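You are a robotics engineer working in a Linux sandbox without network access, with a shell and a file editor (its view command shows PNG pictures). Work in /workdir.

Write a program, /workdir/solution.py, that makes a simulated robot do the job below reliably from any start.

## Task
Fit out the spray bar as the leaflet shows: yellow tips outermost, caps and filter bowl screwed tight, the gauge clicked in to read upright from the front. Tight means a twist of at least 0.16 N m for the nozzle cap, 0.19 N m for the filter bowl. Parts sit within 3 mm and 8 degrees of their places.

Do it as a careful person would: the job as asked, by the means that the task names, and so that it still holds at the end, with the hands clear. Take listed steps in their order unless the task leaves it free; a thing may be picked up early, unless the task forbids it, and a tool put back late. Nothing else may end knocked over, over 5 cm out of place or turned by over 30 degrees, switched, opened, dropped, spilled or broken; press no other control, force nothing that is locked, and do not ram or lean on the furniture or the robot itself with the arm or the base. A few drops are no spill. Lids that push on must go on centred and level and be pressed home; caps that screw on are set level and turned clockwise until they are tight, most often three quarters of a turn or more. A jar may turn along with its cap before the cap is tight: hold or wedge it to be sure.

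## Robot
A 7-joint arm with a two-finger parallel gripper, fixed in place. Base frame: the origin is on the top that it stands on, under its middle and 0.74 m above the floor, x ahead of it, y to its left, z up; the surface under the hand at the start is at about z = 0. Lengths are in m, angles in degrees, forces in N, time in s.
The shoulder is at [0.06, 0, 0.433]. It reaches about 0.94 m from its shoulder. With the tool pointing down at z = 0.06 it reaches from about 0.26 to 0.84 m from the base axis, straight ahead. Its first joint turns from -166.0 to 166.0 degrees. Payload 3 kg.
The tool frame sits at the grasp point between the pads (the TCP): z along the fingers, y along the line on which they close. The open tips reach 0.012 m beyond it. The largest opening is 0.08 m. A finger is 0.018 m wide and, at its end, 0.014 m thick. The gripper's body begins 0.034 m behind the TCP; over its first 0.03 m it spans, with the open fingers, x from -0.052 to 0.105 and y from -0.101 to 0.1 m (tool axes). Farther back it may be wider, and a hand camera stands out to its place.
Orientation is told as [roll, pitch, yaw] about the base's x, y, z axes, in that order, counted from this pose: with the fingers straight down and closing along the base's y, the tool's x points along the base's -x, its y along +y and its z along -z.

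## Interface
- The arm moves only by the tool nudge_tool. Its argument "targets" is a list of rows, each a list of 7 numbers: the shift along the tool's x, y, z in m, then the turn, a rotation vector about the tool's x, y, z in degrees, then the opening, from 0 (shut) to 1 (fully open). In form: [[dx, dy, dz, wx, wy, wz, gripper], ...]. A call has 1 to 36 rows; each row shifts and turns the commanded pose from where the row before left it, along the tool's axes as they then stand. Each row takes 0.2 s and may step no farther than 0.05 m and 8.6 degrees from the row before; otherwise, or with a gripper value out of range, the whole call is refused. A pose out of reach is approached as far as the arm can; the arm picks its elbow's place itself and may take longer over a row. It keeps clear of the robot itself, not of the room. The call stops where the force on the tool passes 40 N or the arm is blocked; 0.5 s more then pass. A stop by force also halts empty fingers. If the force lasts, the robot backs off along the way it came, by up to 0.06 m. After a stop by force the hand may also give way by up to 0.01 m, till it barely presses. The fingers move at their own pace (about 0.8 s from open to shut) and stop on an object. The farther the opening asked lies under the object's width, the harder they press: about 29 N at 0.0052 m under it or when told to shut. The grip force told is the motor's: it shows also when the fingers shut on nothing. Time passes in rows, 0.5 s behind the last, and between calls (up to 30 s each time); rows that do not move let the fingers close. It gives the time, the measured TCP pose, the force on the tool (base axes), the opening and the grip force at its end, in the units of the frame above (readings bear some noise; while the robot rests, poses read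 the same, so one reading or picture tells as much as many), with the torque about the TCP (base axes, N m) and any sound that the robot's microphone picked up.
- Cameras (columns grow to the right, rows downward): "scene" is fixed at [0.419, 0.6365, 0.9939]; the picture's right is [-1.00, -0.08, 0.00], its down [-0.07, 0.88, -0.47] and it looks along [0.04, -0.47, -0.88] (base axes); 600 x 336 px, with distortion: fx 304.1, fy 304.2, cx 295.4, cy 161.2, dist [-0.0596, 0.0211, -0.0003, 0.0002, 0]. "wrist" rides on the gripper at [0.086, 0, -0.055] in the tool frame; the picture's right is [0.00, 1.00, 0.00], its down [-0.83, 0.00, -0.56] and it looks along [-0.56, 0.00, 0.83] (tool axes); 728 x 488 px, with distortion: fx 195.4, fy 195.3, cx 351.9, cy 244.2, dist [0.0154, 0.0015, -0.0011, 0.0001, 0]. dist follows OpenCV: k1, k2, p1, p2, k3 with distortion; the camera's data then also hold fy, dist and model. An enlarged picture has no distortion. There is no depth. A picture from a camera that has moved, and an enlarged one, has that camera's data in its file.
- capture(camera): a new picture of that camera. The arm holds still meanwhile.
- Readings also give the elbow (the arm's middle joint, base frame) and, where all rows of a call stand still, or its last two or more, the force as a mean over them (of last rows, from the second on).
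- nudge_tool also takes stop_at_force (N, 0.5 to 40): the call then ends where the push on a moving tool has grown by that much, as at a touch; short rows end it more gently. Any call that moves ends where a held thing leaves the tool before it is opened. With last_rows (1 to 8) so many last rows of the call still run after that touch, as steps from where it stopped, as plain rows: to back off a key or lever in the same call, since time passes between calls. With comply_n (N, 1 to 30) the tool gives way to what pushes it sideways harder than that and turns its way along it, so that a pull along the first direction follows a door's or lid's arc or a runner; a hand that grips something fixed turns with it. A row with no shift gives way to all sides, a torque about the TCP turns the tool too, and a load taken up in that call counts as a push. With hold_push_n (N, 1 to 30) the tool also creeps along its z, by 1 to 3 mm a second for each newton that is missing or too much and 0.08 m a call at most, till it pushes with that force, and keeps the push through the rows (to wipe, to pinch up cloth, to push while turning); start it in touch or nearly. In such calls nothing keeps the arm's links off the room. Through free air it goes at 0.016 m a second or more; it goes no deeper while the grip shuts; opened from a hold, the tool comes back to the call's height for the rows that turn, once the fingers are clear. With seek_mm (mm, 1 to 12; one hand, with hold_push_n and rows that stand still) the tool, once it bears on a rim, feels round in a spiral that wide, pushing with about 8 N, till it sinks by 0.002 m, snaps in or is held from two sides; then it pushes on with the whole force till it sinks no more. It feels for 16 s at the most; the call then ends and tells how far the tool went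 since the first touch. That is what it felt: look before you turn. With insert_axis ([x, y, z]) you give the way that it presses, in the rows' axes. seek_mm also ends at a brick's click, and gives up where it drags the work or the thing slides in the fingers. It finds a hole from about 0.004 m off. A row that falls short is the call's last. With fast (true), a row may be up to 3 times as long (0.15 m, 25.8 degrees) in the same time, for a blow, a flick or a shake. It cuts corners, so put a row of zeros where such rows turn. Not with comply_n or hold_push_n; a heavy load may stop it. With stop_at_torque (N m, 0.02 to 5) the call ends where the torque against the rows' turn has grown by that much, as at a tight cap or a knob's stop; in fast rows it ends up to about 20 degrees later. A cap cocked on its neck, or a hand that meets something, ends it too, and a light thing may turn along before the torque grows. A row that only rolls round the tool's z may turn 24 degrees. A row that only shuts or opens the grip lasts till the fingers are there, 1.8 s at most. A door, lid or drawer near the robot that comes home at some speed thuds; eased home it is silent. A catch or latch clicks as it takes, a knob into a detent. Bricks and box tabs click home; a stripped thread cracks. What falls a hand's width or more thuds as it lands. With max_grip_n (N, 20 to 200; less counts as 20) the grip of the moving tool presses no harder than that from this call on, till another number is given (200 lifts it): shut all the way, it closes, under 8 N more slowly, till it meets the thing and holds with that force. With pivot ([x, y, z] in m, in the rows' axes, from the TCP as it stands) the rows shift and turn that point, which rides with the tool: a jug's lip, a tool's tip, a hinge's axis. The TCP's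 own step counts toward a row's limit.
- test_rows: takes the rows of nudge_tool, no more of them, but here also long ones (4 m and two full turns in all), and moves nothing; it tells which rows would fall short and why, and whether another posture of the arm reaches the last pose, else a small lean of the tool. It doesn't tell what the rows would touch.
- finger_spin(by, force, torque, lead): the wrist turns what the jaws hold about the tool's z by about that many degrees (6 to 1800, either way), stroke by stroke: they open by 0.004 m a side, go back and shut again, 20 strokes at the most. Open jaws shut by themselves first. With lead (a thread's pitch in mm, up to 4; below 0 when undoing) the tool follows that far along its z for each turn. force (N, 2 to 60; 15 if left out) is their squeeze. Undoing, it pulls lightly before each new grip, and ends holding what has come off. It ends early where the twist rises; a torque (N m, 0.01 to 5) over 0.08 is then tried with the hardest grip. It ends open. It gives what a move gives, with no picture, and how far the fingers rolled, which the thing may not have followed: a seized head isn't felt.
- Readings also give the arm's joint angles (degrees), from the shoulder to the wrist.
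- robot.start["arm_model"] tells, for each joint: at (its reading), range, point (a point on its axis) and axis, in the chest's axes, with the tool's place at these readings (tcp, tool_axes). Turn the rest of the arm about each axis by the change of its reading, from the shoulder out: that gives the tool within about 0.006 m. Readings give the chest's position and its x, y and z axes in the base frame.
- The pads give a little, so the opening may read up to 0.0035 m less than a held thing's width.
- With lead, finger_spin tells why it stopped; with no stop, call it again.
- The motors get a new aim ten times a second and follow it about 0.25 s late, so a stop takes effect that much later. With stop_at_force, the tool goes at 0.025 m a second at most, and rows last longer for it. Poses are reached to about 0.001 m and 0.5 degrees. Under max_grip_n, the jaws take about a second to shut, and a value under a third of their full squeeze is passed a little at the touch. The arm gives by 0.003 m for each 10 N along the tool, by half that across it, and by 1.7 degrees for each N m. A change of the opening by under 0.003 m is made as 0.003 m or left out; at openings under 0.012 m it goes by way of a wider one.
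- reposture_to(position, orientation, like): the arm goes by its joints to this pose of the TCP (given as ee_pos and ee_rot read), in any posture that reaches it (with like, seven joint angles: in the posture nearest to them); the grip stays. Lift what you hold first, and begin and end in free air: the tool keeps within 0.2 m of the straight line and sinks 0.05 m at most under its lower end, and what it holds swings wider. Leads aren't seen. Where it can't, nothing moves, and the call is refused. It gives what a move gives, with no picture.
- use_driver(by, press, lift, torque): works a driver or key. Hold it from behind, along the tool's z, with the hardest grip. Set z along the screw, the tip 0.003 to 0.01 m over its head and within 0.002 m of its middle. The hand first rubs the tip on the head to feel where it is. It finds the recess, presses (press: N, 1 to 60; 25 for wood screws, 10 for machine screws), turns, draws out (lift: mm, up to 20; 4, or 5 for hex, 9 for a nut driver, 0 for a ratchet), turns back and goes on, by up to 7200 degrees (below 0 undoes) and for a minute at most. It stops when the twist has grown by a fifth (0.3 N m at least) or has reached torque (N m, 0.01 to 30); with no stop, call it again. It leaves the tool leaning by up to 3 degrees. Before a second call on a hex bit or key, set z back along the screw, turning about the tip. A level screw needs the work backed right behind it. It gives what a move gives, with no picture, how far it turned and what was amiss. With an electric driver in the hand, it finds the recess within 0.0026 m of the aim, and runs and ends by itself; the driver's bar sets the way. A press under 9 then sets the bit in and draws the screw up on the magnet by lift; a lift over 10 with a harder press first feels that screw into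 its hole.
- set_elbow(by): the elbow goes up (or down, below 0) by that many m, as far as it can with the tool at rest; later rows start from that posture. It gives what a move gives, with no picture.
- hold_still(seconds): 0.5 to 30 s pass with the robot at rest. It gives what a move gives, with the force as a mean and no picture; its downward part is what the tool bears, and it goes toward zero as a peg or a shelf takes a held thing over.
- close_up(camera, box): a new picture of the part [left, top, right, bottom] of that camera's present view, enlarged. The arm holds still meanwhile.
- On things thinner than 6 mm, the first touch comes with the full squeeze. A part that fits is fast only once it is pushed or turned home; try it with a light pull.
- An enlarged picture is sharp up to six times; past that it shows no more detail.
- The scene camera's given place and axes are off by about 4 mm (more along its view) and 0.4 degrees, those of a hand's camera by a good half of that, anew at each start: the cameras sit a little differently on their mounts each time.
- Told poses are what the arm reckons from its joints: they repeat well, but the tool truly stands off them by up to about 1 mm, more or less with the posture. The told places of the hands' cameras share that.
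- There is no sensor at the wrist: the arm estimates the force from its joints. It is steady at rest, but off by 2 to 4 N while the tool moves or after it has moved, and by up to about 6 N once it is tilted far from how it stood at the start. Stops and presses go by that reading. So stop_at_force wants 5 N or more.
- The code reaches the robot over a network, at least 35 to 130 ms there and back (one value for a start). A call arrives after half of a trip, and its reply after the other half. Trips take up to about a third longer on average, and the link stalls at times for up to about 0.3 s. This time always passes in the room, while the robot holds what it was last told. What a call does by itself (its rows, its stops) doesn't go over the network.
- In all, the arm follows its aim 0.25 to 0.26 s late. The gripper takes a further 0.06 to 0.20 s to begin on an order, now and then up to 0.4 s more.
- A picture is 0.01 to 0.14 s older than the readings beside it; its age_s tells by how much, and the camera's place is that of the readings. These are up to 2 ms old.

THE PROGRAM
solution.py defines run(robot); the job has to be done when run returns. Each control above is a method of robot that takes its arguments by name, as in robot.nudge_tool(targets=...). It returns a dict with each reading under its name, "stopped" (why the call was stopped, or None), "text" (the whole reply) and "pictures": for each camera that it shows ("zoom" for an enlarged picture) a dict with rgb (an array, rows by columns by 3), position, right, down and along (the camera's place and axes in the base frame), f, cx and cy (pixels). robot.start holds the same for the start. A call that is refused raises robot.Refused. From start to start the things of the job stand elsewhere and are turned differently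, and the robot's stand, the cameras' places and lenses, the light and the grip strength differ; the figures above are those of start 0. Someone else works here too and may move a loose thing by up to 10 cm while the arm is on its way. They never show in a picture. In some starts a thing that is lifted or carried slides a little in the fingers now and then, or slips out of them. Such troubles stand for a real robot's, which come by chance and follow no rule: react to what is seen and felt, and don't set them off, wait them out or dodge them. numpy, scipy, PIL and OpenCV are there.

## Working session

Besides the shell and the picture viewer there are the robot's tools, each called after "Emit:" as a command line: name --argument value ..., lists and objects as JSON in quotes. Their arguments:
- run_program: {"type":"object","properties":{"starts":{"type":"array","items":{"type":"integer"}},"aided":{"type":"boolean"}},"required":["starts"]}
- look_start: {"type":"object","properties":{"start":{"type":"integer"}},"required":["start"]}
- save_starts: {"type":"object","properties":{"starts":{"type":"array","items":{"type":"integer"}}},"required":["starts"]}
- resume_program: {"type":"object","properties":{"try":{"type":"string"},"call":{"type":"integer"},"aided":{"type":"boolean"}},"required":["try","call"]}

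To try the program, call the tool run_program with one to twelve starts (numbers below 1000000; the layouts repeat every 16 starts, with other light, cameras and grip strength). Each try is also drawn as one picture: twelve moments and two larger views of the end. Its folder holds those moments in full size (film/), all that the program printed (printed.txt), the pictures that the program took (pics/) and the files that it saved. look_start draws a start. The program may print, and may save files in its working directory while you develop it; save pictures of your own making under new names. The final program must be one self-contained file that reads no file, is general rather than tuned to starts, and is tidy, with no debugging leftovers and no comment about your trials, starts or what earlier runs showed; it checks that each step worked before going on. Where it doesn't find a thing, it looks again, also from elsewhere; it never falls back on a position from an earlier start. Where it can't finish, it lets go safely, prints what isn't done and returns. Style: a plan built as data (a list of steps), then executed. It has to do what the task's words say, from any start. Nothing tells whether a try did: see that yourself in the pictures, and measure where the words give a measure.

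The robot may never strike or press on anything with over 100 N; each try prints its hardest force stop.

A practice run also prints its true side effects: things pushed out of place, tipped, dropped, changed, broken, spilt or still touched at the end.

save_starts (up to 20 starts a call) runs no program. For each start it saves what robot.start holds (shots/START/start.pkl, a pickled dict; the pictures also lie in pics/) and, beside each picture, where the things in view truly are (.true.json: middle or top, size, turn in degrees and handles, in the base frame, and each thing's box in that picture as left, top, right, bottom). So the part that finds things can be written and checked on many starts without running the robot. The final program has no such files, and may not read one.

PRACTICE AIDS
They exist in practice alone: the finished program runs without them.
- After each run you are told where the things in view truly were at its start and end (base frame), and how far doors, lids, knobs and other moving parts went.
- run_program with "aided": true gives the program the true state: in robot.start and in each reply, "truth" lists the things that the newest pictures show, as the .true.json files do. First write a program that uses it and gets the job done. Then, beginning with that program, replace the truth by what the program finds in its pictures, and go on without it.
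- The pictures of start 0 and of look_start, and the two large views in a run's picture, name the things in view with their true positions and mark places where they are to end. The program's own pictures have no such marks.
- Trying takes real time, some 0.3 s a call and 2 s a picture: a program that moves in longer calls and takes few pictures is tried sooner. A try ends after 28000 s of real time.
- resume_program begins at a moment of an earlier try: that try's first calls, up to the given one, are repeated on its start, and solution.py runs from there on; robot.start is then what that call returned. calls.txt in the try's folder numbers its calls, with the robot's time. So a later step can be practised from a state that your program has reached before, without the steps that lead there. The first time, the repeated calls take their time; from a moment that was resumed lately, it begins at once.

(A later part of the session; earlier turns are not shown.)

```bash
cd /workdir && cat src/c_bench.py
```

```text
# ---------------------------------------------------------------- the parts and the bar

@dataclass(eq=False)
class Kind:
    """A kind of part. Heights are in m from its foot; entry, catch and seat are heights of its foot above the bench."""
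    name: str
    count: int
    shape: Shape            # as seen loose
    colour: str             # the mask that shows it
    mark: float             # the height of what that mask shows
    width: float            # where it is gripped
    grip: float             # the height for the middle of the pads
    lowest: float           # the pads stay above this height
    entry: float            # where it begins to overlap what it goes onto
    catch: float            # below this it has found its way in
    seat: float             # where it belongs
    guide: tuple            # the shape of what it goes onto, and the height of that
    held: Shape = None      # as seen in the hand, if that differs
    fitted: Shape = None    # as seen on the bar, if that differs
    tilts: tuple = (0,)     # how far its axis rises when it lies on its side
    squeeze: float = 0.     # the opening that holds it
    torque: float = 0.      # the twist to screw it on with
    push: float = 7.        # the force to seat it with
    stride: float = 0.      # the opening with which the fingertips press it home
    slack: float = 0.       # how far it may tilt when it is let go on the bench
    play: float = 0.0006    # how far it may seem to shift in the fingers without having slid

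    def __post_init__(self):
        self.held, self.fitted = self.held or self.shape, self.fitted or self.shape
        self.waist = self.shape.z[np.abs(2 * self.shape.r - self.width) < 0.0006][[0, -1]]


STRAINER_HEAD = [(10.5, 24, 1), (10.5, 32, 1), (5.2, 32, 1), (5.2, 41, 1), (3.9, 43, 1), (0, 43, 1)]
TIP_OUTLINE = [(0, 0, 0), (10.5, 0, 1), (10.5, 3.1, 1), (9.7, 4, 1), (7.8, 4, 1), (7.8, 17.6, 1), (4.9, 22, 1), (2.5, 22, 1),
               (0, 22, 0)]
SEAL_OUTLINE = [(0, 0, 0), (9.9, 0, 1), (10.5, 0.6, 1), (10.5, 3.4, 1), (9.9, 4, 1)]
ELEMENT_HEAD = [(13, 42, 0), (13, 54.5, 1), (11.6, 56, 1), (0, 56, 1)]
PORT_BORE, NECK_BORE, COUPLER_BORE = (disc(7.05), 0.0735), (disc(13.6), 0.0590), (disc(5.3), 0.0650)
BARE_STRAINER = Shape('red', [(0, 24, 0), *STRAINER_HEAD])
SEALED_STRAINER = Shape('red', [(0, 24, 0), *STRAINER_HEAD[:2], (10.5, 35.4, 0), (9.9, 36, 0), (5.2, 36, 0), *STRAINER_HEAD[3:]])
COVERED_STRAINER = Shape('red', [(0, 24, 0), *STRAINER_HEAD[:2], (10.5, 40, 0), (0, 40, 0)])
STANDING_ELEMENT = Shape('green', [(0, 20, 0), (13, 20, 0), *ELEMENT_HEAD], 0.08)

STRAINER = Kind('strainer', 4, Shape('red', [(0, 0, 0), (5.5, 0, 1), (6.5, 1.5, 1), (6.5, 6.2, 1), (6.5, 20, 0), (6.5, 24, 1),
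                                             *STRAINER_HEAD]),
                'red', mark=0.031, width=0.021, grip=0.0335, lowest=0.025, entry=0.074, catch=0.060, seat=0.050,
                guide=PORT_BORE, fitted=BARE_STRAINER, tilts=(10,))
SEAL = Kind('seal', 4, Shape('dark', [*SEAL_OUTLINE, (0, 4, 1)], 0.25),
            'black', mark=0.003, width=0.021, grip=0.005, lowest=-0.002, entry=0.093, catch=0.089, seat=0.082,
            guide=(BARE_STRAINER, 0.050), tilts=(0,), squeeze=0.0195, slack=60,
            held=Shape('dark', [(5.7, 0, 0), *SEAL_OUTLINE[1:], (5.7, 4, 1), (5.7, 0, 1)], 0.25),
            fitted=Band('dark', [*SEAL_OUTLINE, (5.2, 4, 1), (5.2, 9, 0), (3.9, 11, 0), (0, 11, 0)]))
YELLOW_TIP, BLUE_TIP = (
    Kind(f'{colour} tip', 2, Shape(colour, TIP_OUTLINE, flanks=False), colour, mark=0.010, width=0.0156, grip=0.014,
         lowest=0.0054, entry=0.093, catch=0.090, seat=0.086, guide=(SEALED_STRAINER, 0.050), tilts=(-10,), slack=22)
    for colour in ('yellow', 'blue'))
CAP = Kind('cap', 4, Shape('dark', [(0, 0, 0), (16.4, 0, 1), (17.05, 2, 1), (17.05, 24.3, 1), (16.6, 25, 1), (16.6, 27, 1),
                                    (15.8, 28, 1), (0, 28, 1)]),
           'black', mark=0.020, width=0.034, grip=0.017, lowest=0.005, entry=0.108, catch=0.078, seat=0.0655,
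           guide=(COVERED_STRAINER, 0.050), torque=0.28, slack=22, play=0.001)
ELEMENT = Kind('filter element', 1, Shape('green', [(0, 0, 0), (11.6, 0, 1), (13, 1.5, 1), (13, 14, 1), *ELEMENT_HEAD], 0.08),
               'green', mark=0.050, width=0.026, grip=0.046, lowest=0.036, entry=0.060, catch=0.052, seat=0.044,
               guide=NECK_BORE, fitted=STANDING_ELEMENT)
BOWL = Kind('filter bowl', 1, Shape('pale', [(0, 0, 0), (23.4, 0, 1), (23.4, 17.2, 1), (21.3, 17.2, 1), (21.2, 55.6, 1),
                                             (17.2, 60, 1), (13.9, 61, 1), (0, 61, 1)], 0.06),
            'pale', mark=0.025, width=0.0425, grip=0.040, lowest=0.025, entry=0.100, catch=0.064, seat=0.0515,
            guide=(STANDING_ELEMENT, 0.044), tilts=(-3, -56), torque=0.32, slack=10, play=0.0016)
GAUGE = Kind('gauge', 1, Dial('yellow', [(0, 0, 0), (3.8, 0, 1), (4.8, 1, 1), (4.8, 18, 1), (8, 18, 1), (8, 26, 1), (25, 26, 0),
                                         (25, 48, 0), (0, 48, 0)]),
             'pale', mark=0.048, width=0.050, grip=0.039, lowest=0.028, entry=0.066, catch=0.056, seat=0.048,
             guide=COUPLER_BORE, tilts=(0, 38), push=26., stride=0.034)
KINDS = (STRAINER, SEAL, YELLOW_TIP, BLUE_TIP, CAP, ELEMENT, GAUGE, BOWL)
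REVERSIBLE = (SEAL, ELEMENT)

# The bar's frame: from the filter neck along the bar, and away from its label. Sockets: place, radius, top, bore.
SOCKETS = {'neck': (0., 0.018, 0.060, NECK_BORE), 'coupler': (0.337, 0.011, 0.066, COUPLER_BORE),
           **{f'port {k + 1}': (0.0745 + 0.065 * k, 0.015, 0.074, PORT_BORE) for k in range(4)}}
PEG_HEIGHT, GAUGE_STAND_HEIGHT = 0.015, 0.007
STEM_MARK, STEM_RADIUS = 0.018, 0.008


def patch(xs, ys, height=0.):
    return lattice(xs, ys, [height])


def rim(length, width):
    """Points round a rectangle on the bench."""
    return np.vstack([patch(np.linspace(-0.45, 0.45, 12) * length, [-width / 2, width / 2]),
                      patch([-length / 2, length / 2], np.linspace(-0.4, 0.4, 5) * width)])


# What the fixed things look like from above: points of one height each, their mask, and how much they count.
BAR_LOOK = [(patch(np.linspace(-0.015, 0.32, 14), [-0.01, 0.01], 0.045), 'grey', 1.),
            (rim(0.416, 0.072) + (0.164, 0, 0), 'other', 1.),
            (rim(0.448, 0.104) + (0.164, 0, 0), 'bench', 1.),
            (patch([0.33, 0.337, 0.344], [-0.007, 0, 0.007], 0.06), 'yellow', 0.5)]
TRAY_LOOK = [(rim(0.19, 0.093), 'pale', 1.), (rim(0.218, 0.121), 'bench', 1.)]
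LEAFLET_LOOK = [(patch(np.linspace(-0.205, 0.205, 24), [0.005, 0.03]), 'other', 1.),
                (patch(np.linspace(-0.2, 0.2, 24), [-0.005, -0.02]), 'bench', 1.),
                (patch([-0.23, -0.215, 0.215, 0.23], [0.005, 0.015]), 'bench', 0.3)]


class Overview:
    """The masks of several views, laid out on level planes."""
    CELL, CORNER, CELLS = 0.004, np.array([-0.6, -1.1]), np.array([450, 550])

    def __init__(self, views, tint):
        self.views, self.masks, self.planes = views, [sort_pixels(view, tint) for view in views], {}
        self.places = lattice(*map(np.arange, self.CELLS)) * self.CELL + self.CORNER

    def plane(self, colour, height):
        """Bench is what any view shows as bench; another colour has to show in all views."""
        if (colour, height) not in self.planes:
            points = np.c_[self.places, np.full(len(self.places), height)]
            seen, shown = np.zeros((2, len(points)))
            for view, masks in zip(self.views, self.masks):
                pixels = view.project(points)
                free = ~view.cover([box.grown(0.002) for box in view.blockers + ROBOT_BODY[:2]])
                visible = ndimage.map_coordinates(free, pixels.T[::-1], order=0) & (view.camera.inner(points)[:, 2] > 0.05)
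                seen += visible
                shown += visible * sample(np.float32(masks[colour]), pixels)
            plane = np.minimum(shown, 1) if colour == 'bench' else shown / np.maximum(seen, 1)
            self.planes[colour, height] = np.float32(plane).reshape(self.CELLS)
        return self.planes[colour, height]

    def scores(self, look, places, heading):
        total = 0.
        for points, colour, weight in look:
            cells = (places[:, None] + (points @ turn(UP * heading).T)[:, :2] - self.CORNER) / self.CELL
            total += weight * cv2.remap(self.plane(colour, points[0, 2]), np.float32(cells[..., ::-1]), None,
                                        cv2.INTER_LINEAR).mean(1)
        return total / sum(weight for _, _, weight in look)

    def match(self, look, places, headings):
        """The frame on the bench where a look fits best, and how well."""
        for _ in range(2):
            scores = np.array([self.scores(look, places, heading) for heading in headings])
            row, column = np.unravel_index(scores.argmax(), scores.shape)
            place, heading = places[column], headings[row]
            places, headings = place + lattice(*[np.arange(-12, 13, 2) * MM] * 2), heading + np.arange(-3, 3.1, 0.5)
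        return Frame.on_bench(*place, heading), scores.max()

    def where(self, colour, height, stride=2):
        """The places that show a colour."""
        shown = self.plane(colour, height)[::stride, ::stride] > 0.6
        return self.places.reshape(*self.CELLS, 2)[::stride, ::stride][shown]

    def bench_top(self):
        """The bench's top as a flat box."""
        green = cv2.morphologyEx(np.uint8(self.plane('bench', 0.) > 0.6), cv2.MORPH_OPEN, np.ones((5, 5)))
        labels, _ = ndimage.label(cv2.dilate(green, np.ones((7, 7))))
        largest = (labels == np.bincount(labels[labels > 0]).argmax()) & (green > 0)
        middle, size, heading = cv2.minAreaRect(np.float32(self.places[largest.ravel()]))
        return Box(Frame.on_bench(*middle, heading), np.r_[size, 0] / -2 - UP * 0.1, np.r_[size, 0] / 2)


# ---------------------------------------------------------------- what stands where

@dataclass(eq=False)
class Thing:
    kind: Kind
    pose: Pose
    socket: str = None

    @property
    def solid(self):
        return Cylinder(self.pose, self.kind.shape.radius, self.kind.shape.height)

    @property
    def shape(self):
        return self.kind.fitted if self.socket else self.kind.shape

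    def settle(self):
        """Raises a pose that was measured as sunk into the bench."""
        self.pose = Pose(self.pose.foot - UP * min(self.kind.shape.lowest_point(self.pose), 0), self.pose.axis)


class Bench:
    """The fixed things, the loose parts and the parts on the bar."""

    def __init__(self, views):
        self.tint = bench_tint(views)
        overview = Overview(views, self.tint)
        self.top = overview.bench_top()
        places = overview.where('grey', 0.045)
        places = places[self.holds(places)]
        if not len(places):
            raise Trouble('the spray bar was not found')
        self.bar, bar_score = overview.match(BAR_LOOK, places, np.arange(0, 360, 3))
        heading = bearing(self.bar.axes[:, 0])
        around = self.bar.outer(patch(np.arange(-0.45, 0.65, 0.008), np.arange(-0.3, 0.3, 0.008)))[:, :2]
        tray, tray_score = overview.match(TRAY_LOOK, around, heading + np.arange(-90, 90, 6))
        behind = self.bar.outer(patch(np.arange(-0.3, 0.6, 0.008), np.arange(0.06, 0.33, 0.008)))[:, :2]
        leaflet, leaflet_score = overview.match(LEAFLET_LOOK, behind, heading + np.arange(-30, 31, 3))
        if min(bar_score, tray_score, leaflet_score) < 0.7:
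            raise Trouble('the spray bar, the tray or the leaflet was not found')
        self.tray = Box(tray, (-0.102, -0.053, 0), (0.102, 0.053, 0.005))
        self.leaflet = [Box(leaflet @ Frame(np.zeros(3), turn([-30, 0, 0])), (-0.215, -0.003, 0), (0.215, 0.008, 0.31)),
                        Box(leaflet, (-0.215, 0, 0), (0.215, 0.196, 0.003))]
        self.loose, self.fitted, self.doubted, self.stands = [], [], [], []

    def holds(self, places, margin=0.):
        """Which places lie on the bench's top."""
        return (np.abs(self.top.frame.inner(np.c_[places, 0 * places[:, 0]]))[:, :2] < self.top.high[:2] - margin).all(1)

    def socket(self, name, height=0.):
        return Pose(self.bar.outer([SOCKETS[name][0], 0, height]), UP)

    def bar_solids(self):
        return [Box(self.bar, (-0.051, -0.043, 0), (0.379, 0.043, 0.005)),
                Box(self.bar, (-0.05, -0.022, 0), (0.357, 0.021, 0.046))] + \
               [Cylinder(self.socket(name), radius, top) for name, (_, radius, top, _) in SOCKETS.items()]

    def walls(self):
        """Walls are taken to stand at every edge of the bench but the robot's."""
        robot = self.top.frame.inner(np.zeros(3))
        sides = sorted(np.vstack([np.eye(3)[:2], -np.eye(3)[:2]]), key=lambda side: np.abs(side) @ self.top.high - side @ robot)
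        return [Box(self.top.frame.shifted(self.top.frame.axes @ side * (np.abs(side) @ self.top.high + 2)), [-2] * 3, [2] * 3)
                for side in sides[1:]]

    def obstacles(self, but=None):
        """Everything that stands on or round the bench, but what shares the axis of a given pose."""
        solids = [*self.bar_solids(), *self.stands, *(thing.solid for thing in self.loose + self.fitted + self.doubted)]
        if but is not None:
            solids = [solid for solid in solids
                      if isinstance(solid, Box) or np.linalg.norm((solid.pose.foot - but.foot)[:2]) > 0.005]
        if but is None or not self.in_tray(but.foot):
            solids.append(Box(self.tray.frame, (-0.08, -0.04, 0), (0.08, 0.04, 0.018)))
        return [*solids, *self.leaflet, self.tray, *self.walls(), *ROBOT_BODY]

    def in_tray(self, point):
        return self.tray.distance(point * (1, 1, 0)) < 0.003

    def screens(self, eye, point, radius, but=None):
        """What may stand in the way of a look at a ball round a point."""
        return [solid for solid in self.obstacles(but or Pose(point, UP)) if solid.hides(eye, point[None], radius)]

    def align_bar(self, sightings):
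        """Lays the bar's frame through the sockets that were seen, given as (name, place)."""
        along = np.array([SOCKETS[name][0] for name, _ in sightings])
        if len(along) < 3 or np.ptp(along) < 0.12:
            raise Trouble('the sockets of the spray bar were not found')
        places = np.array([place[:2] for _, place in sightings])
        heading = bearing((along - along.mean()) @ places)
        self.bar = Frame.on_bench(*np.median(places - along[:, None] * level(heading)[:2], 0), heading)

    def floor(self, kind, point):
        """The height of what a part rests on at a point."""
        if self.in_tray(point):
            return PEG_HEIGHT if kind is SEAL else 0.003
        if kind is GAUGE and (not self.stands or self.stands[0].distance(point * (1, 1, 0)) < 0.001):
            return GAUGE_STAND_HEIGHT
        return 0.004 if self.bar_solids()[0].distance(point * (1, 1, 0)) < 0.001 else 0.

    def resting_poses(self, kind, point, mark):
        """The ways a part may rest with its mark over a point: first upright, then upside down and on its side."""
        floor = self.floor(kind, point)
        axes = [UP] if kind in REVERSIBLE else [UP, -UP]
        axes += [level(heading) * np.cos(np.radians(tilt)) + UP * np.sin(np.radians(tilt))
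                 for tilt in kind.tilts for heading in range(0, 360, 15)]
        poses = [Pose(point - axis * mark, axis) for axis in axes]
        return [Pose(pose.foot + UP * (floor - kind.shape.lowest_point(pose)), pose.axis) for pose in poses]

    def identify(self, kind, view, pixel, mark):
        """The best pose of a part whose mark lies at a pixel, and its quality."""
        shape, found = kind.shape, []
        for pose in self.resting_poses(kind, view.point_at(pixel, mark + PEG_HEIGHT * (kind is SEAL)), mark):
            shift = view.point_at(pixel, pose.at(mark)[2]) - pose.at(mark)
            pose, score = shape.search(Pose(pose.foot + shift, pose.axis), view, 0.014)
            found.append((score, pose))
            if len(found) == 1:
                best = shape.fit(pose, view, (0.004, 0.004, 0.002))
                if best[1] > 0.85:
                    return best
        for _, pose in sorted(found[1:], key=lambda entry: -entry[0])[:3]:
            pose, quality = shape.fit(pose, view, (0.004, 0.004, 0.001), (3, 3, 10) if pose.is_lying else (0, 0, 0))
            if quality > best[1] + 0.08:
                best = pose, quality - 0.08
        return best

    def at_hand(self, kind):
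        return [thing for thing in self.loose if thing.kind is kind]

    def missing(self, kind):
        return kind.count - sum(thing.kind is kind for thing in self.loose + self.fitted)

    def notice(self, view, zoom, but=None):
        """Brings the list of loose parts up to date with a whole picture; zoom gives enlarged views of it."""
        masks = sort_pixels(view, self.tint)
        screens = view.cover([box.grown(0.003) for box in (*view.blockers, *ROBOT_BODY[:2], *self.leaflet)])
        bar = self.bar_solids()
        for kind in KINDS:
            neutral = kind.colour in ('black', 'pale')
            hidden = screens | view.cover(bar[:1] * neutral + [bar[1].grown(0.002)] + bar[2:], -0.005 if neutral else kind.mark)
            hidden |= view.cover([self.tray.grown(0.008)] * (kind.colour == 'pale'))
            mask = ndimage.binary_fill_holes(masks[kind.colour]) & ~hidden
            doubtful = [thing for thing in self.loose
                        if thing.kind is kind and thing is not but and self.looks_amiss(thing, view, hidden)]
            self.loose = [thing for thing in self.loose if thing not in doubtful]
            self.find_new(kind, view, zoom, mask, kind.mark, min(kind.shape.radius, 0.015))
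            for thing in doubtful:
                spot = view.cover([thing.solid])
                if self.missing(kind) and self.is_vacant(thing.pose.at(kind.mark)) and (spot & mask).sum() > 0.1 * spot.sum():
                    self.loose.append(thing)
        self.find_new(GAUGE, view, zoom, masks['yellow'] & ~screens & ~view.cover(bar[2:]), STEM_MARK, STEM_RADIUS)

    def looks_amiss(self, thing, view, hidden):
        """Whether a part's place is in plain view, but the part doesn't show there."""
        shape, spot = thing.shape, view.cover([thing.solid])
        others = view.cover([other.solid for other in self.loose + self.fitted if other is not thing])
        if not view.shows(thing.solid.skin(1)).all() or (spot & (hidden | others)).sum() > 0.2 * spot.sum() \
                or np.linalg.norm(thing.pose.foot - view.camera.origin) > 0.4:
            return False
        return shape.likeness(shape.search(thing.pose, view, 0.006)[0], view) < 0.55

    def is_vacant(self, point):
        return all(np.linalg.norm(point - thing.pose.at(thing.kind.mark)) > 0.014 for thing in self.loose)

    def find_new(self, kind, view, zoom, mask, mark, size):
        """Looks closely at the blobs of about that size which no known part accounts for."""
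        for _ in range(12):
            if not self.missing(kind):
                return
            known = [Cylinder(Pose(thing.pose.at(-0.004), thing.pose.axis), thing.kind.shape.radius + 0.004, thing.kind.shape.height + 0.008)
                     for thing in self.loose + self.fitted + self.doubted
                     if thing.kind.colour == kind.colour or kind.colour in ('black', 'pale')]
            mask = mask & ~view.cover(known + self.stands)
            depth = ndimage.gaussian_filter(ndimage.distance_transform_edt(mask), 1)
            peaks = np.argwhere((depth == ndimage.maximum_filter(depth, 7)) & (depth > 0.9))[:, ::-1]
            points = np.array([view.point_at(peak, mark) for peak in peaks]).reshape(-1, 3)
            sizes = (depth[peaks[:, 1], peaks[:, 0]] + 0.7) / np.array([view.pixels_per_metre(point) for point in points])
            likely = np.flatnonzero(self.holds(points[:, :2], 0.008) & (sizes > 0.45 * size) & (sizes < 2.2 * kind.shape.radius))
            if not len(likely):
                return
            index = likely[sizes[likely].argmax()]
            close = zoom(points[index], 0.06 + 1.5 * kind.shape.height)
            close.blockers += self.screens(close.camera.origin, points[index], kind.shape.height)
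            pose, quality = self.identify(kind, close, close.project(points[index]), mark)
            thing = Thing(kind, pose)
            if quality > 0.55 and self.is_vacant(pose.at(kind.mark)) and view.shows(thing.solid.skin(0.01)).mean() > 0.6 \
                    and self.holds(pose.at(kind.shape.height / 2)[None, :2], 0.008)[0]:
                self.loose.append(thing)
                if kind is GAUGE and not self.stands:
                    self.stands.append(Cylinder(Pose(pose.foot * (1, 1, 0), UP), 0.034, 0.005))
                    self.stands.append(Cylinder(Pose(pose.foot * (1, 1, 0), UP), 0.011, 0.028))
            spot = view.cover([Cylinder(Pose(points[index] - UP * size, UP), 1.3 * size, 2 * size)])
            mask = mask & ~spot
```

```bash
cd /workdir && cat src/d_arm.py; cat sh.sh tr.sh; ./sh.sh runs/038_start5 "fit .seal port 2" | head -70
```

```text
# ---------------------------------------------------------------- the arm

class Kinematics:
    """The arm's model, for many postures at once."""

    def __init__(self, start):
        model = start['arm_model']
        chest = Frame(np.array(start['chest position']), np.array(start['chest axes']).T)
        self.rest = np.array(model['at'])
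        self.low, self.high = np.array(model['range']).T
        self.points, self.hinges = chest.outer(model['point']), unit(np.array(model['axis']) @ chest.axes.T)
        self.tool = chest @ Frame(np.array(model['tcp']), Rotation.from_matrix(np.array(model['tool_axes']).T).as_matrix())
        self.shoulder = self.points[1]

    def forward(self, postures):
        """TCP, tool axes, and a point and the axis of each joint."""
        rotation, shift = np.tile(np.eye(3), (len(postures), 1, 1)), np.zeros((len(postures), 3))
        points, hinges = [], []
        for point, hinge, angle in zip(self.points, self.hinges, (postures - self.rest).T):
            points.append(rotation @ point + shift)
            hinges.append(rotation @ hinge)
            rotation = rotation @ turn(angle[:, None] * hinge)
            shift = points[-1] - rotation @ point
        return rotation @ self.tool.origin + shift, rotation @ self.tool.axes, np.stack(points, 1), np.stack(hinges, 1)

    def frames(self, postures):
        return list(map(Frame, *self.forward(postures)[:2]))

    def inverse(self, origins, axes, postures, margin=3.):
        """Postures near the given ones that reach the poses, and which of them do."""
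        for _ in range(30):
            tcp, now, points, hinges = self.forward(postures)
            twist = Rotation.from_matrix(axes @ now.transpose(0, 2, 1)).as_rotvec()
            error = np.hstack([origins - tcp, 0.3 * twist])
            slopes = np.concatenate([np.cross(hinges, tcp[:, None] - points), 0.3 * hinges], 2)
            for _ in range(2):
                normal = slopes.transpose(0, 2, 1) @ slopes + 2e-4 * np.eye(6)
                step = np.degrees(slopes @ np.linalg.solve(normal, error[..., None]))[..., 0]
                stuck = ((postures <= self.low + margin) & (step < 0)) | ((postures >= self.high - margin) & (step > 0))
                slopes = slopes * ~stuck[..., None]
            step *= np.minimum(1, 20 / (np.abs(step).max(1, keepdims=True) + 1e-9))
            postures = np.clip(postures + step, self.low + margin, self.high - margin)
        return postures, np.linalg.norm(error, axis=1) < 3e-4

    def seeds(self, origins, axes):
        """First guesses for each pose: the plain posture, and the wrist swung to either side."""
        azimuth = bearing(origins - self.shoulder)
        heading = bearing(axes[:, :, 1]) - 90
        guesses = []
        for swing in ((0, 0, 0, 0), (-28, 9, -95, 77), (28, -9, 95, -77), (25, -39, -55, 45), (-25, 39, 55, -45)):
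            roll = (azimuth - heading + swing[3] + 225) % 360 - 225
            guesses.append(np.stack([azimuth + swing[0], 30 + 0 * roll, swing[1] + 0 * roll, 135 + 0 * roll,
                                     swing[2] + 0 * roll, 15 + 0 * roll, roll], 1))
        return np.clip(np.stack(guesses, 1), self.low, self.high)

    def link_clearance(self, postures, obstacles):
        """How far the links from the elbow to the flange stay from the obstacles."""
        tcp, axes, points, _ = self.forward(postures)
        elbow, wrist, pointing = points[:, 3], points[:, 4], axes[:, :, 2]
        balls = [(elbow + (wrist - elbow) * share, radius)
                 for share, radius in ((0, 0.09), (0.25, 0.08), (0.5, 0.08), (0.75, 0.085), (1, 0.075))]
        balls += [(tcp - pointing * back, radius) for back, radius in ((0.13, 0.047), (0.17, 0.05), (0.21, 0.055), (0.25, 0.05))]
        centres = np.stack([centre for centre, _ in balls], 1)
        return (clearance(centres, obstacles) - [radius for _, radius in balls]).min(1)


class Arm:
    """Moves the tool and takes pictures. The rows of a move add up on the commanded pose, which aim follows."""

    def __init__(self, robot):
        self.robot, self.model = robot, Kinematics(robot.start)
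        self.heard, self.lost_hold = '', False
        self.read(robot.start)
        self.aim, self.opening = self.tool, min(self.gap, 0.08)
        self.lens = robot.start['pictures']['wrist']
        self.told_mount = self.mount = self.tool.inverse() @ self.told_camera(self.lens)

    def read(self, reply):
        self.reply = reply
        axes = Rotation.from_euler('xyz', reply['ee_rot'], degrees=True).as_matrix() @ TOOL_DOWN
        self.tool = Frame(np.array(reply['ee_pos']), axes)
        self.posture, self.gap = np.array(reply['joint angles']), reply['finger_gap']
        self.heard += str(reply.get('heard') or '')
        self.lost_hold |= 'left the tool' in str(reply['stopped'])
        return reply['stopped']

    def call(self, control, **arguments):
        """Runs a control that leaves the tool wherever it ends."""
        stopped = self.read(getattr(self.robot, control)(**arguments))
        self.aim = self.tool
        return stopped

    def move(self, goal, step=0.03, opening=None, rest=0, **options):
        """Moves the tool along a straight line. Gives the reason if it was stopped."""
        if opening is not None:
            self.opening = opening
        shift = goal.origin - self.aim.origin
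        twist = Rotation.from_matrix(self.aim.axes.T @ goal.axes).as_rotvec(degrees=True)
        count = int(max(1, np.ceil(np.linalg.norm(shift) / step), np.ceil(np.linalg.norm(twist) / 6)))
        grip = float(np.clip(self.opening / 0.08, 0, 1))
        rows = [[*(shift / count @ self.aim.axes @ turn(twist * k / count)).tolist(), *(twist / count).tolist(), grip]
                for k in range(count)] + [[0.] * 6 + [grip]] * rest
        for first in range(0, len(rows), 36):
            stopped = self.read(self.robot.nudge_tool(targets=rows[first:first + 36], **options))
            if stopped:
                self.aim = self.tool
                return stopped
        strayed = np.linalg.norm(self.tool.origin - goal.origin) > 1.3 * MM
        self.aim = self.tool if strayed else goal
        return None

    def reach(self, goal, step=0.03):
        """A move through free air that has to arrive."""
        for _ in range(3):
            stopped = self.move(goal, step)
            if stopped and 'left the tool' not in stopped:
                raise Trouble(f'the arm was stopped ({stopped})')
            if self.aim is goal:
                return
        if np.linalg.norm(self.tool.origin - goal.origin) > 3 * MM:
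            raise Trouble('the arm fell short')

    def set_opening(self, opening, **options):
        self.move(self.aim, opening=opening, **options)

    def swing(self, goal, posture, splits=3):
        """Goes to a pose by the joints; in halves, if the whole is refused. Tells whether the arm got there."""
        angles = Rotation.from_matrix(goal.axes @ TOOL_DOWN).as_euler('xyz', degrees=True)
        try:
            stopped = self.call('reposture_to', position=goal.origin.tolist(), orientation=angles.tolist(),
                                like=posture.tolist())
        except self.robot.Refused:
            halfway = (self.posture + posture) / 2
            return splits > 0 and self.swing(self.model.frames(halfway[None])[0], halfway, splits - 1) \
                and self.swing(goal, posture, splits - 1)
        if stopped or np.linalg.norm(self.tool.origin - goal.origin) > 5 * MM:
            raise Trouble(f'the arm did not arrive ({stopped})')
        self.aim = goal
        return True

    @staticmethod
    def told_camera(picture):
        axes = np.stack([picture['right'], picture['down'], picture['along']], 1)
        return Frame(np.array(picture['position']), Rotation.from_matrix(axes).as_matrix())

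    def picture(self, point=None, width=None):
        """The wrist camera's whole picture, or one enlarged to show that width around a point."""
        self.read(self.robot.hold_still(seconds=0.5))
        if point is None:
            return self.robot.capture(camera='wrist')['pictures']['wrist']
        whole = View(self.lens, self.tool @ self.mount)
        zoom = np.clip(whole.size[1] / (width * whole.pixels_per_metre(point)), 1.2, 6)
        half = whole.size / zoom / 2
        middle = np.clip(whole.project(point), half, whole.size - half)
        box = [int(edge) for edge in (*(middle - half), *(middle + half))]
        return self.robot.close_up(camera='wrist', box=box)['pictures']['zoom']

    def blockers(self, tool):
        return [Box(tool @ box.frame, box.low, box.high) for box in finger_boxes(self.gap) + HAND_BODY[:1]]

    def look(self, point=None, width=None):
        picture = self.picture(point, width)
        tool = self.told_camera(picture) @ self.told_mount.inverse()
        view = View(picture, tool @ self.mount, self.blockers(tool))
        view.tool = tool
        return view

    def calibrate(self, pictures, views):
        """Finds the camera's true place from pictures of the open fingers, and corrects the views taken so far."""
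        mount, quality = fit_mount(pictures, self.told_mount)
        if quality < 0.5:
            raise Trouble('the fingers were not seen clearly')
        self.mount = mount
        for view in views:
            view.camera = view.tool @ mount

#!/bin/sh
# sh.sh run [from-pattern] : notes and nudges, short
./lg.sh "$1" | grep -v identify | awk -v p="${2:-.}" '$0~p{f=1} f' | grep -v -E '^[0-9]+ R' | sed -e 's/stopped in row.*/STOP/' -e 's/ T \[[^]]*\]//' -e 's/{mean force[^]]*\]//' -e 's/0\.0 0\.0 0\.0\]/]/' | cut -c1-210
#!/bin/sh
# tr.sh runs/X... : troubles per run
for r in "$@"; do echo "== $r $(tail -1 $r/printed.txt | cut -c1-110)"; awk '/^[0-9]+ /{n=$1} /> fit /{step=$0; sub(/.*fit /,"",step)} /!! TROUBLE/{t=$0; sub(/.*TROUBLE in /,"",t); print "  " n, step, substr(t,1,90)} /> set_down/{print "  " n, step, "set_down"} /> (press_home|lift_off)/{print "  " n, $3} /left the tool/{print "  " n, "DROP in", $2} /REFUSED/{print "  " n, substr($0,1,150)}' $r/log.txt | awk '{k=$0; sub(/^ *[0-9]+/,"",k); if(k==p){c++} else {if(c>0)print "     x" c+1; c=0; print}; p=k} END{if(c>0)print "     x" c+1}'; done
  # > fit (seal port 2)
  # > search (seal)
  # choose (seal port 2) -> (sealP[654.6 253.6 14.0] Way(at [654.6 253.6 24.0] h20 l-0 hov[0.0 0.0 58.0] c0.54 q[23.0 49.0 -0.0 101.0 -0.0 30.0 3.0])) 6.4s
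  # > take (sealP[654.6 253.6 14.0] Way(at [654.6 253.6 24.0] h20 l-0 hov[0.0 0.0 58.0] c0.54 q[23.0 49.0 -0.0 101.0 -0.0 30.0 3.0]))
496 n {1 [0.0 0.0 0.0 ] g 32.0} -> 646.2 [0.469 0.044 0.1163] [0.0 0.3 -20.1] F [1.4 0.8 -0.8] gap 0.0325 0.1   } 
  # notice 0 2 2 2 4 1 1 1
  # locate SdarkP[654.6 253.6 14.0]->(P[655.9 253.6 14.6] 1) TRUE seal d[-0.9 -0.6 0.4] tilt 0 yaw -135.0
505 n {1 [-1.3 -0.4 -0.6 ] g 32.0} -> 654.6 [0.6555 0.2536 0.0823] [-0.1 -0.1 20.0] F [0.8 -0.4 0.1] gap 0.0325 0.0    
506 n {5 [0.0 0.0 48.0 ] g 32.0 stop_at_force: 10} -> 657.1 [0.6552 0.2534 0.0344] [-0.1 0.0 20.0] F [0.7 0.3 -2.2] gap 0.0325 0.1    
507 n {3 [0.0 0.0 10.0 ] g 32.0 stop_at_force: 10} -> 658.4 [0.6563 0.2536 0.025] [-0.1 -0.1 20.0] F [0.6 0.3 -2.3] gap 0.0325 0.0    
  # locate SdarkP[655.9 253.6 14.6]->(P[655.7 253.7 15.0] 0.955) TRUE seal d[-0.7 -0.7 -0.0] tilt 0 yaw -135.0
510 n {1 [0.0 0.0 0.0 ] g 19.5} -> 660.6 [0.6563 0.2536 0.0251] [-0.1 -0.1 20.0] F [0.5 0.3 -2.3] gap 0.0207 5.0   } 
511 n {2 [0.0 0.0 -9.4 ] g 19.5 stop_at_force: 18} -> 661.6 [0.656 0.2531 0.0336] [-0.1 -0.1 20.0] F [0.6 0.9 -4.0] gap 0.0207 4.7    
512 n {1 [0.0 0.0 0.0 ] g 19.5} -> 662.5 [0.6562 0.2532 0.0337] [-0.1 -0.1 20.0] F [0.7 0.8 -4.0] gap 0.0207 5.4   } 
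513 n {3 [0.0 0.0 -48.0 ] g 19.5} -> 663.8 [0.6562 0.2536 0.0822] [-0.1 -0.1 20.0] F [-0.4 -0.2 -0.4] gap 0.0207 5.0    
  # measure_load like 1.00 d[0.1 -0.2 -0.3] P[0.4 -0.0 9.1]ax[-0.001 -0.0 -1.0] lean 0.1 tilt 0.1 TRUE seal d[-0.8 -0.4 0.1] tilt 2 yaw -135.0
  # way_to_socket (port 2) -> Way(at [422.4 -1.8 91.1] h0 l0 hov[5.0 0.0 27.0] c0.01 q[-0.0 19.0 -0.0 159.0 -0.0 2.0 -0.0]) 
  # > put (port 2 Way(at [422.4 -1.8 91.1] h0 l0 hov[5.0 0.0 27.0] c0.01 q[-0.0 19.0 -0.0 159.0 -0.0 2.0 -0.0]))
  # measure_load like 1.00 d[0.2 -0.1 -0.2] P[0.4 0.0 9.1]ax[-0.001 -0.0 -1.0] lean 0.1 tilt 0.1 TRUE seal d[-0.7 0.3 0.1] tilt 2 yaw -155.0
  # locate SredP[422.0 -1.8 50.0]->(P[423.1 -2.1 50.2] 1) TRUE strainer d[-0.1 0.1 0.3] tilt 0 yaw 30.0
  # OFFSET [-3.1 -1.0 0.0]
522 n {2 [7.0 -1.3 12.0 ] g 19.5} -> 672.6 [0.4209 -0.0036 0.1066] [0.1 0.0 0.3] F [1.4 0.7 -1.8] gap 0.0207 4.9    
523 n {3 [0.0 0.0 8.0 ] g 19.5 stop_at_force: 7.0} -> 673.8 [0.421 -0.0034 0.0992] [0.2 0.0 0.3] F [0.7 2.2 2.3] gap 0.0207 5.2    
524 n {10 [0.0 -0.0 11.2 0.2 -0.1 0.3] g 19.5 stop_at_force: 7.0} -> 675.8 [0.4207 -0.0027 0.0943] [0.2 -0.1 -0.2] F [0.5 1.3 -0.5] gap 0.0206 3.8 STOP
525 n {6 [0.0 -0.0 6.3 0.2 0.0 -0.2] g 19.5 stop_at_force: 7.0} -> 677.1 [0.421 -0.0025 0.0944] [-0.2 -0.2 -0.1] F [0.9 0.8 -0.8] gap 0.0206 3.7 STOP
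  # push_down (F[420.4 -3.1 91.1] h0.0 7) -> 0.00335 
526 n {1 [0.0 0.0 0.0 ] g 32.0} -> 678.1 [0.421 -0.0035 0.0942] [-0.2 -0.2 -0.1] F [0.6 0.8 -0.9] gap 0.0325 0.0   } 
527 n {2 [-0.0 -0.0 -11.7 ] g 32.0} -> 679.1 [0.4201 -0.0038 0.1058] [-0.2 -0.2 -0.2] F [0.7 0.9 -2.2] gap 0.0325 0.1    
528 n {1 [-0.9 1.3 -0.3 -0.0 -0.0 -0.1] g 32.0} -> 679.9 [0.4214 -0.0019 0.1061] [-0.3 -0.2 -0.1] F [0.8 1.7 -1.6] gap 0.0325 0.2    
529 n {1 [-5.0 -0.0 -12.0 ] g 32.0} -> 680.7 [0.4257 -0.0019 0.1181] [-0.2 -0.2 -0.1] F [0.6 0.9 -1.0] gap 0.0325 0.1    
  # locate SdarkP[423.1 -2.1 82.0]->(P[422.9 -2.4 81.8]ax[0.019 0.012 1.0] 0.6) TRUE seal d[-3.0 -0.7 3.7] tilt 47 yaw -148.0
  # locate SdarkP[423.1 -2.1 82.0]->(P[422.7 -2.2 81.7]ax[0.043 0.006 0.999] 0.467) TRUE seal d[-3.0 -0.8 3.8] tilt 47 yaw -148.0
  # > lift_off (sealP[423.1 -2.1 82.0] Way(at [422.4 -1.8 91.1] h0 l0 hov[5.0 0.0 27.0] c0.01 q[-0.0 19.0 -0.0 159.0 -0.0 2.0 -0.0]))
536 n {2 [5.0 0.0 12.0 ] g 32.0} -> 686.4 [0.4224 -0.0012 0.106] [-0.2 -0.2 -0.1] F [0.4 0.7 1.3] gap 0.0325 0.1    
537 n {3 [0.0 0.0 7.0 ] g 32.0 stop_at_force: 7} -> 687.6 [0.4222 -0.0013 0.0991] [-0.2 -0.1 -0.1] F [1.0 0.5 1.3] gap 0.0325 0.0    
538 n {1 [0.0 0.0 0.0 ] g 19.5} -> 688.6 [0.4223 -0.0018 0.0992] [0.2 -0.1 -0.2] F [0.8 0.9 1.2] gap 0.0206 3.9   } 
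539 n {2 [-0.0 0.0 -7.0 ] g 19.5 stop_at_force: 18} -> 689.6 [0.4226 -0.0018 0.1061] [0.2 -0.1 -0.1] F [0.3 0.7 -1.6] gap 0.0206 3.9    
540 n {1 [0.0 0.0 0.0 ] g 19.5} -> 690.4 [0.4225 -0.0018 0.106] [0.2 -0.1 -0.1] F [0.4 0.7 -1.5] gap 0.0206 4.3   } 
541 n {1 [-5.0 0.0 -12.0 ] g 19.5} -> 691.2 [0.4269 -0.0018 0.1185] [0.2 -0.1 -0.1] F [-0.3 1.8 -3.7] gap 0.0206 4.1    
  # !! TROUBLE in put the seal is not in its place
  # > recover ()
542 hold_still {seconds: 2.0} -> 693.9 [0.4273 -0.0019 0.1184] [0.2 -0.1 -0.1] F [0.1 1.4 -3.4] gap 0.0206 3.8   } 
  # way_to_socket (port 2) -> None 
  # > set_down ()
  # > lower (Way(at [398.9 180.2 13.0] h30 l0 hov[0.0 0.0 72.0] c0.01 q[27.0 27.0 0.0 154.0 0.0 -1.0 -2.0]) [0.4 0.18 0.0])
  # measure_load like 1.00 d[71.5 -169.6 25.5] P[-0.8 -0.8 9.1]ax[-0.002 -0.003 -1.0] lean 0.1 tilt 0.4 TRUE none
545 n {7 [0.1 -0.2 66.0 ] g 19.5 stop_at_force: 10} -> 699.8 [0.3995 0.1807 0.0199] [0.3 -0.1 29.9] F [0.8 0.2 2.1] gap 0.0204 3.1    
546 n {4 [0.0 -0.0 7.0 ] g 19.5 stop_at_force: 6} -> 701.4 [0.398 0.18 0.0161] [0.3 0.0 29.9] F [0.3 0.3 1.6] gap 0.0204 3.8 STOP
547 n {1 [0.0 0.0 0.0 ] g 38.0} -> 702.6 [0.399 0.1802 0.0149] [0.3 0.0 29.9] F [-0.1 0.6 -0.6] gap 0.0384 0.0   } 
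548 n {1 [0.0 0.0 -4.1 ] g 38.0} -> 703.4 [0.3993 0.1802 0.0194] [0.3 0.0 29.9] F [-0.4 0.0 -1.7] gap 0.0384 0.1    
549 n {4 [0.0 0.3 -66.0 ] g 38.0} -> 704.8 [0.3989 0.1805 0.0854] [0.3 0.0 29.9] F [-0.2 -0.1 -2.7] gap 0.0384 0.1    
  # notice 0 3 2 2 4 1 1 1
  # > inspect (port 2)
  # locate SredP[422.0 -1.8 50.0]->(P[422.6 -1.6 50.1]ax[0.015 0.002 1.0] 1) TRUE strainer d[0.0 0.5 0.4] tilt 0 yaw 30.0
  # > search (seal)
  # choose (seal port 2) -> (sealP[418.4 170.6 -0.2] Way(at [418.4 170.6 13.2] h340 l-0 hov[0.0 0.0 72.0] c0.66 q[25.0 28.0 -0.0 151.0 -0.0 1.0 45.0])) 4.5s
  # > take (sealP[418.4 170.6 -0.2] Way(at [418.4 170.6 13.2] h340 l-0 hov[0.0 0.0 72.0] c0.66 q[25.0 28.0 -0.0 151.0 -0.0 1.0 45.0]))
558 n {1 [0.0 0.0 0.0 ] g 32.0} -> 717.0 [0.4218 -0.0022 0.135] [0.0 -0.1 0.1] F [1.7 1.9 -0.6] gap 0.0325 0.0   } 
  # notice 0 3 2 2 4 1 1 1
  # locate SdarkP[418.4 170.6 -0.2]->(P[418.2 170.0 -0.3] 1) TRUE seal d[-0.2 1.0 0.3] tilt 180 yaw -96.0
565 n {1 [-0.1 -0.6 0.0 ] g 32.0} -> 723.2 [0.4185 0.1704 0.0859] [0.1 0.0 -20.0] F [1.4 0.4 -0.4] gap 0.0325 0.1    
566 n {7 [0.0 0.0 62.2 ] g 32.0 stop_at_force: 10} -> 726.3 [0.4187 0.17 0.0235] [0.1 0.0 -20.0] F [0.9 0.9 -0.9] gap 0.0325 0.0    
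567 n {3 [0.0 0.0 10.0 ] g 32.0 stop_at_force: 10} -> 727.5 [0.4186 0.17 0.0139] [0.2 0.0 -20.0] F [1.3 2.5 -1.2] gap 0.0325 0.0    
  # locate SdarkP[418.2 170.0 -0.3]->(P[418.2 170.0 0.3] 0.991) TRUE seal d[-0.2 1.0 -0.3] tilt 180 yaw -96.0
570 n {1 [0.0 0.0 0.0 ] g 19.5} -> 730.0 [0.4185 0.17 0.0139] [0.1 0.0 -20.0] F [1.2 2.5 -1.1] gap 0.0196 0.8   } 
571 n {1 [0.0 0.0 0.0 ] g 32.0} -> 731.0 [0.4185 0.17 0.0138] [0.1 0.0 -20.0] F [1.2 2.6 -1.1] gap 0.0316 0.0   } 
572 n {2 [0.0 0.0 -10.0 ] g 32.0} -> 732.0 [0.418 0.1699 0.0236] [0.2 -0.1 -20.0] F [0.8 1.7 -2.4] gap 0.0316 0.2    
573 n {4 [0.0 0.0 -62.2 ] g 32.0} -> 733.4 [0.4183 0.1698 0.0856] [0.1 -0.1 -20.0] F [-0.6 0.6 -1.0] gap 0.0316 0.0    
  # !! TROUBLE in take the fingers missed the seal
  # > recover ()
```

```bash
cd /workdir && cat src/a_geometry.py | sed -n 120,190p; for r in runs/03[678]_*; do echo == $r; ./sh.sh $r | grep -E "g 19.5} ->" | awk '{print}' | grep -E "n \{1 \[0.0 0.0 0.0 \]" | awk '{ if ($13+0 < 0.018) print }' | cut -c1-140; done | head -60
```

```text
    def grown(self, by):
        return Box(self.frame, self.low - by, self.high + by)

    def skin(self, pitch):
        """Points all over the surface."""
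        points = lattice(*(np.linspace(a, b, int(np.ceil((b - a) / pitch)) + 1) for a, b in zip(self.low, self.high)))
        return self.frame.outer(points[(np.isclose(points, self.low) | np.isclose(points, self.high)).any(1)])


class Cylinder:
    def __init__(self, pose, radius, height):
        self.pose, self.radius, self.height = pose, radius, height

    def distance(self, points):
        offset = points - self.pose.at(self.height / 2)
        along = offset @ self.pose.axis
        out = np.sqrt(np.maximum((offset * offset).sum(-1) - along ** 2, 0)) - self.radius
        over = np.abs(along) - self.height / 2
        return np.hypot(np.maximum(out, 0), np.maximum(over, 0)) + np.minimum(np.maximum(out, over), 0)

    def hides(self, eye, points, margin=0.):
        return self.distance(np.linspace(eye, points, 60)).min(0) < margin

    def skin(self, pitch):
        """Points all over the mantle."""
        across = unit(np.cross(self.pose.axis, [0.48, 0.64, 0.6]))
        angle, height = lattice(np.linspace(0, 2 * np.pi, 16, endpoint=False),
                                np.linspace(0, self.height, int(self.height / pitch) + 2)).T[..., None]
        return self.pose.at(height) + self.radius * (across * np.cos(angle) + np.cross(self.pose.axis, across) * np.sin(angle))


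def clearance(points, obstacles):
    """The distance from each point to the nearest obstacle."""
    nearest = np.ones(points.shape[:-1])
    for obstacle in obstacles:
        nearest = np.minimum(nearest, obstacle.distance(points))
    return nearest


# ---------------------------------------------------------------- the robot's own shape

PAD_MIDDLE, PAD_HALF = np.array([0., 0., 0.0034]), np.array([0.009, 0.04, 0.0086])
STAND = Box(BASE, (-0.22, -0.132, 0.062), (0.145, 0.222, 0.102))
ROBOT_BODY = [
    STAND,
    Box(BASE, (-0.10, -0.10, 0.10), (0.07, 0.10, 0.25)),
    Cylinder(Pose(np.array([0.06, 0., 0.10]), UP), 0.074, 0.40),
    Cylinder(Pose(np.array([0.06, 0., 0.10]), UP), 0.094, 0.13),  # the berth that the arm gives its own base
    Cylinder(Pose(np.array([-0.17, 0.17, 0.10]), UP), 0.05, 1.2),
]
HAND_BODY = [
    Box(BASE, (-0.021, -0.101, -0.055), (0.021, 0.101, -0.034)),
    Box(BASE, (-0.027, -0.103, -0.075), (0.027, 0.103, -0.055)),
    Box(BASE, (-0.032, -0.104, -0.106), (0.032, 0.104, -0.075)),
    Box(BASE, (-0.052, -0.016, -0.086), (-0.025, 0.016, -0.045)),
    Box(BASE, (0.03, -0.006, -0.098), (0.08, 0.006, -0.066)),
    Box(Frame(np.array([0.086, 0., -0.055]), turn([0, -34, 0])), (-0.015, -0.015, -0.028), (0.015, 0.015, 0.)),
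]


def finger_boxes(gap):
    """The two fingers in the tool frame: pad, shank and root."""
    return [Box(BASE, (-half, side * (gap / 2 + inside), top), (half, side * (gap / 2 + outside), bottom))
            for side in (-1, 1)
            for half, inside, outside, top, bottom in ((0.009, 0., 0.0145, -0.006, 0.012),
                                                       (0.010, 0.009, 0.022, -0.018, -0.006),
                                                       (0.011, 0.013, 0.027, -0.034, -0.018))]

== runs/036_start0
== runs/036_start11
== runs/037_start11
== runs/037_start5
== runs/038_start11
== runs/038_start5
538 n {1 [0.0 0.0 0.0 ] g 19.5} -> 688.6 [0.4223 -0.0018 0.0992] [0.2 -0.1 -0.2] F [0.8 0.9 1.2] gap 0.0206 3.9   } 
540 n {1 [0.0 0.0 0.0 ] g 19.5} -> 690.4 [0.4225 -0.0018 0.106] [0.2 -0.1 -0.1] F [0.4 0.7 -1.5] gap 0.0206 4.3   } 
```

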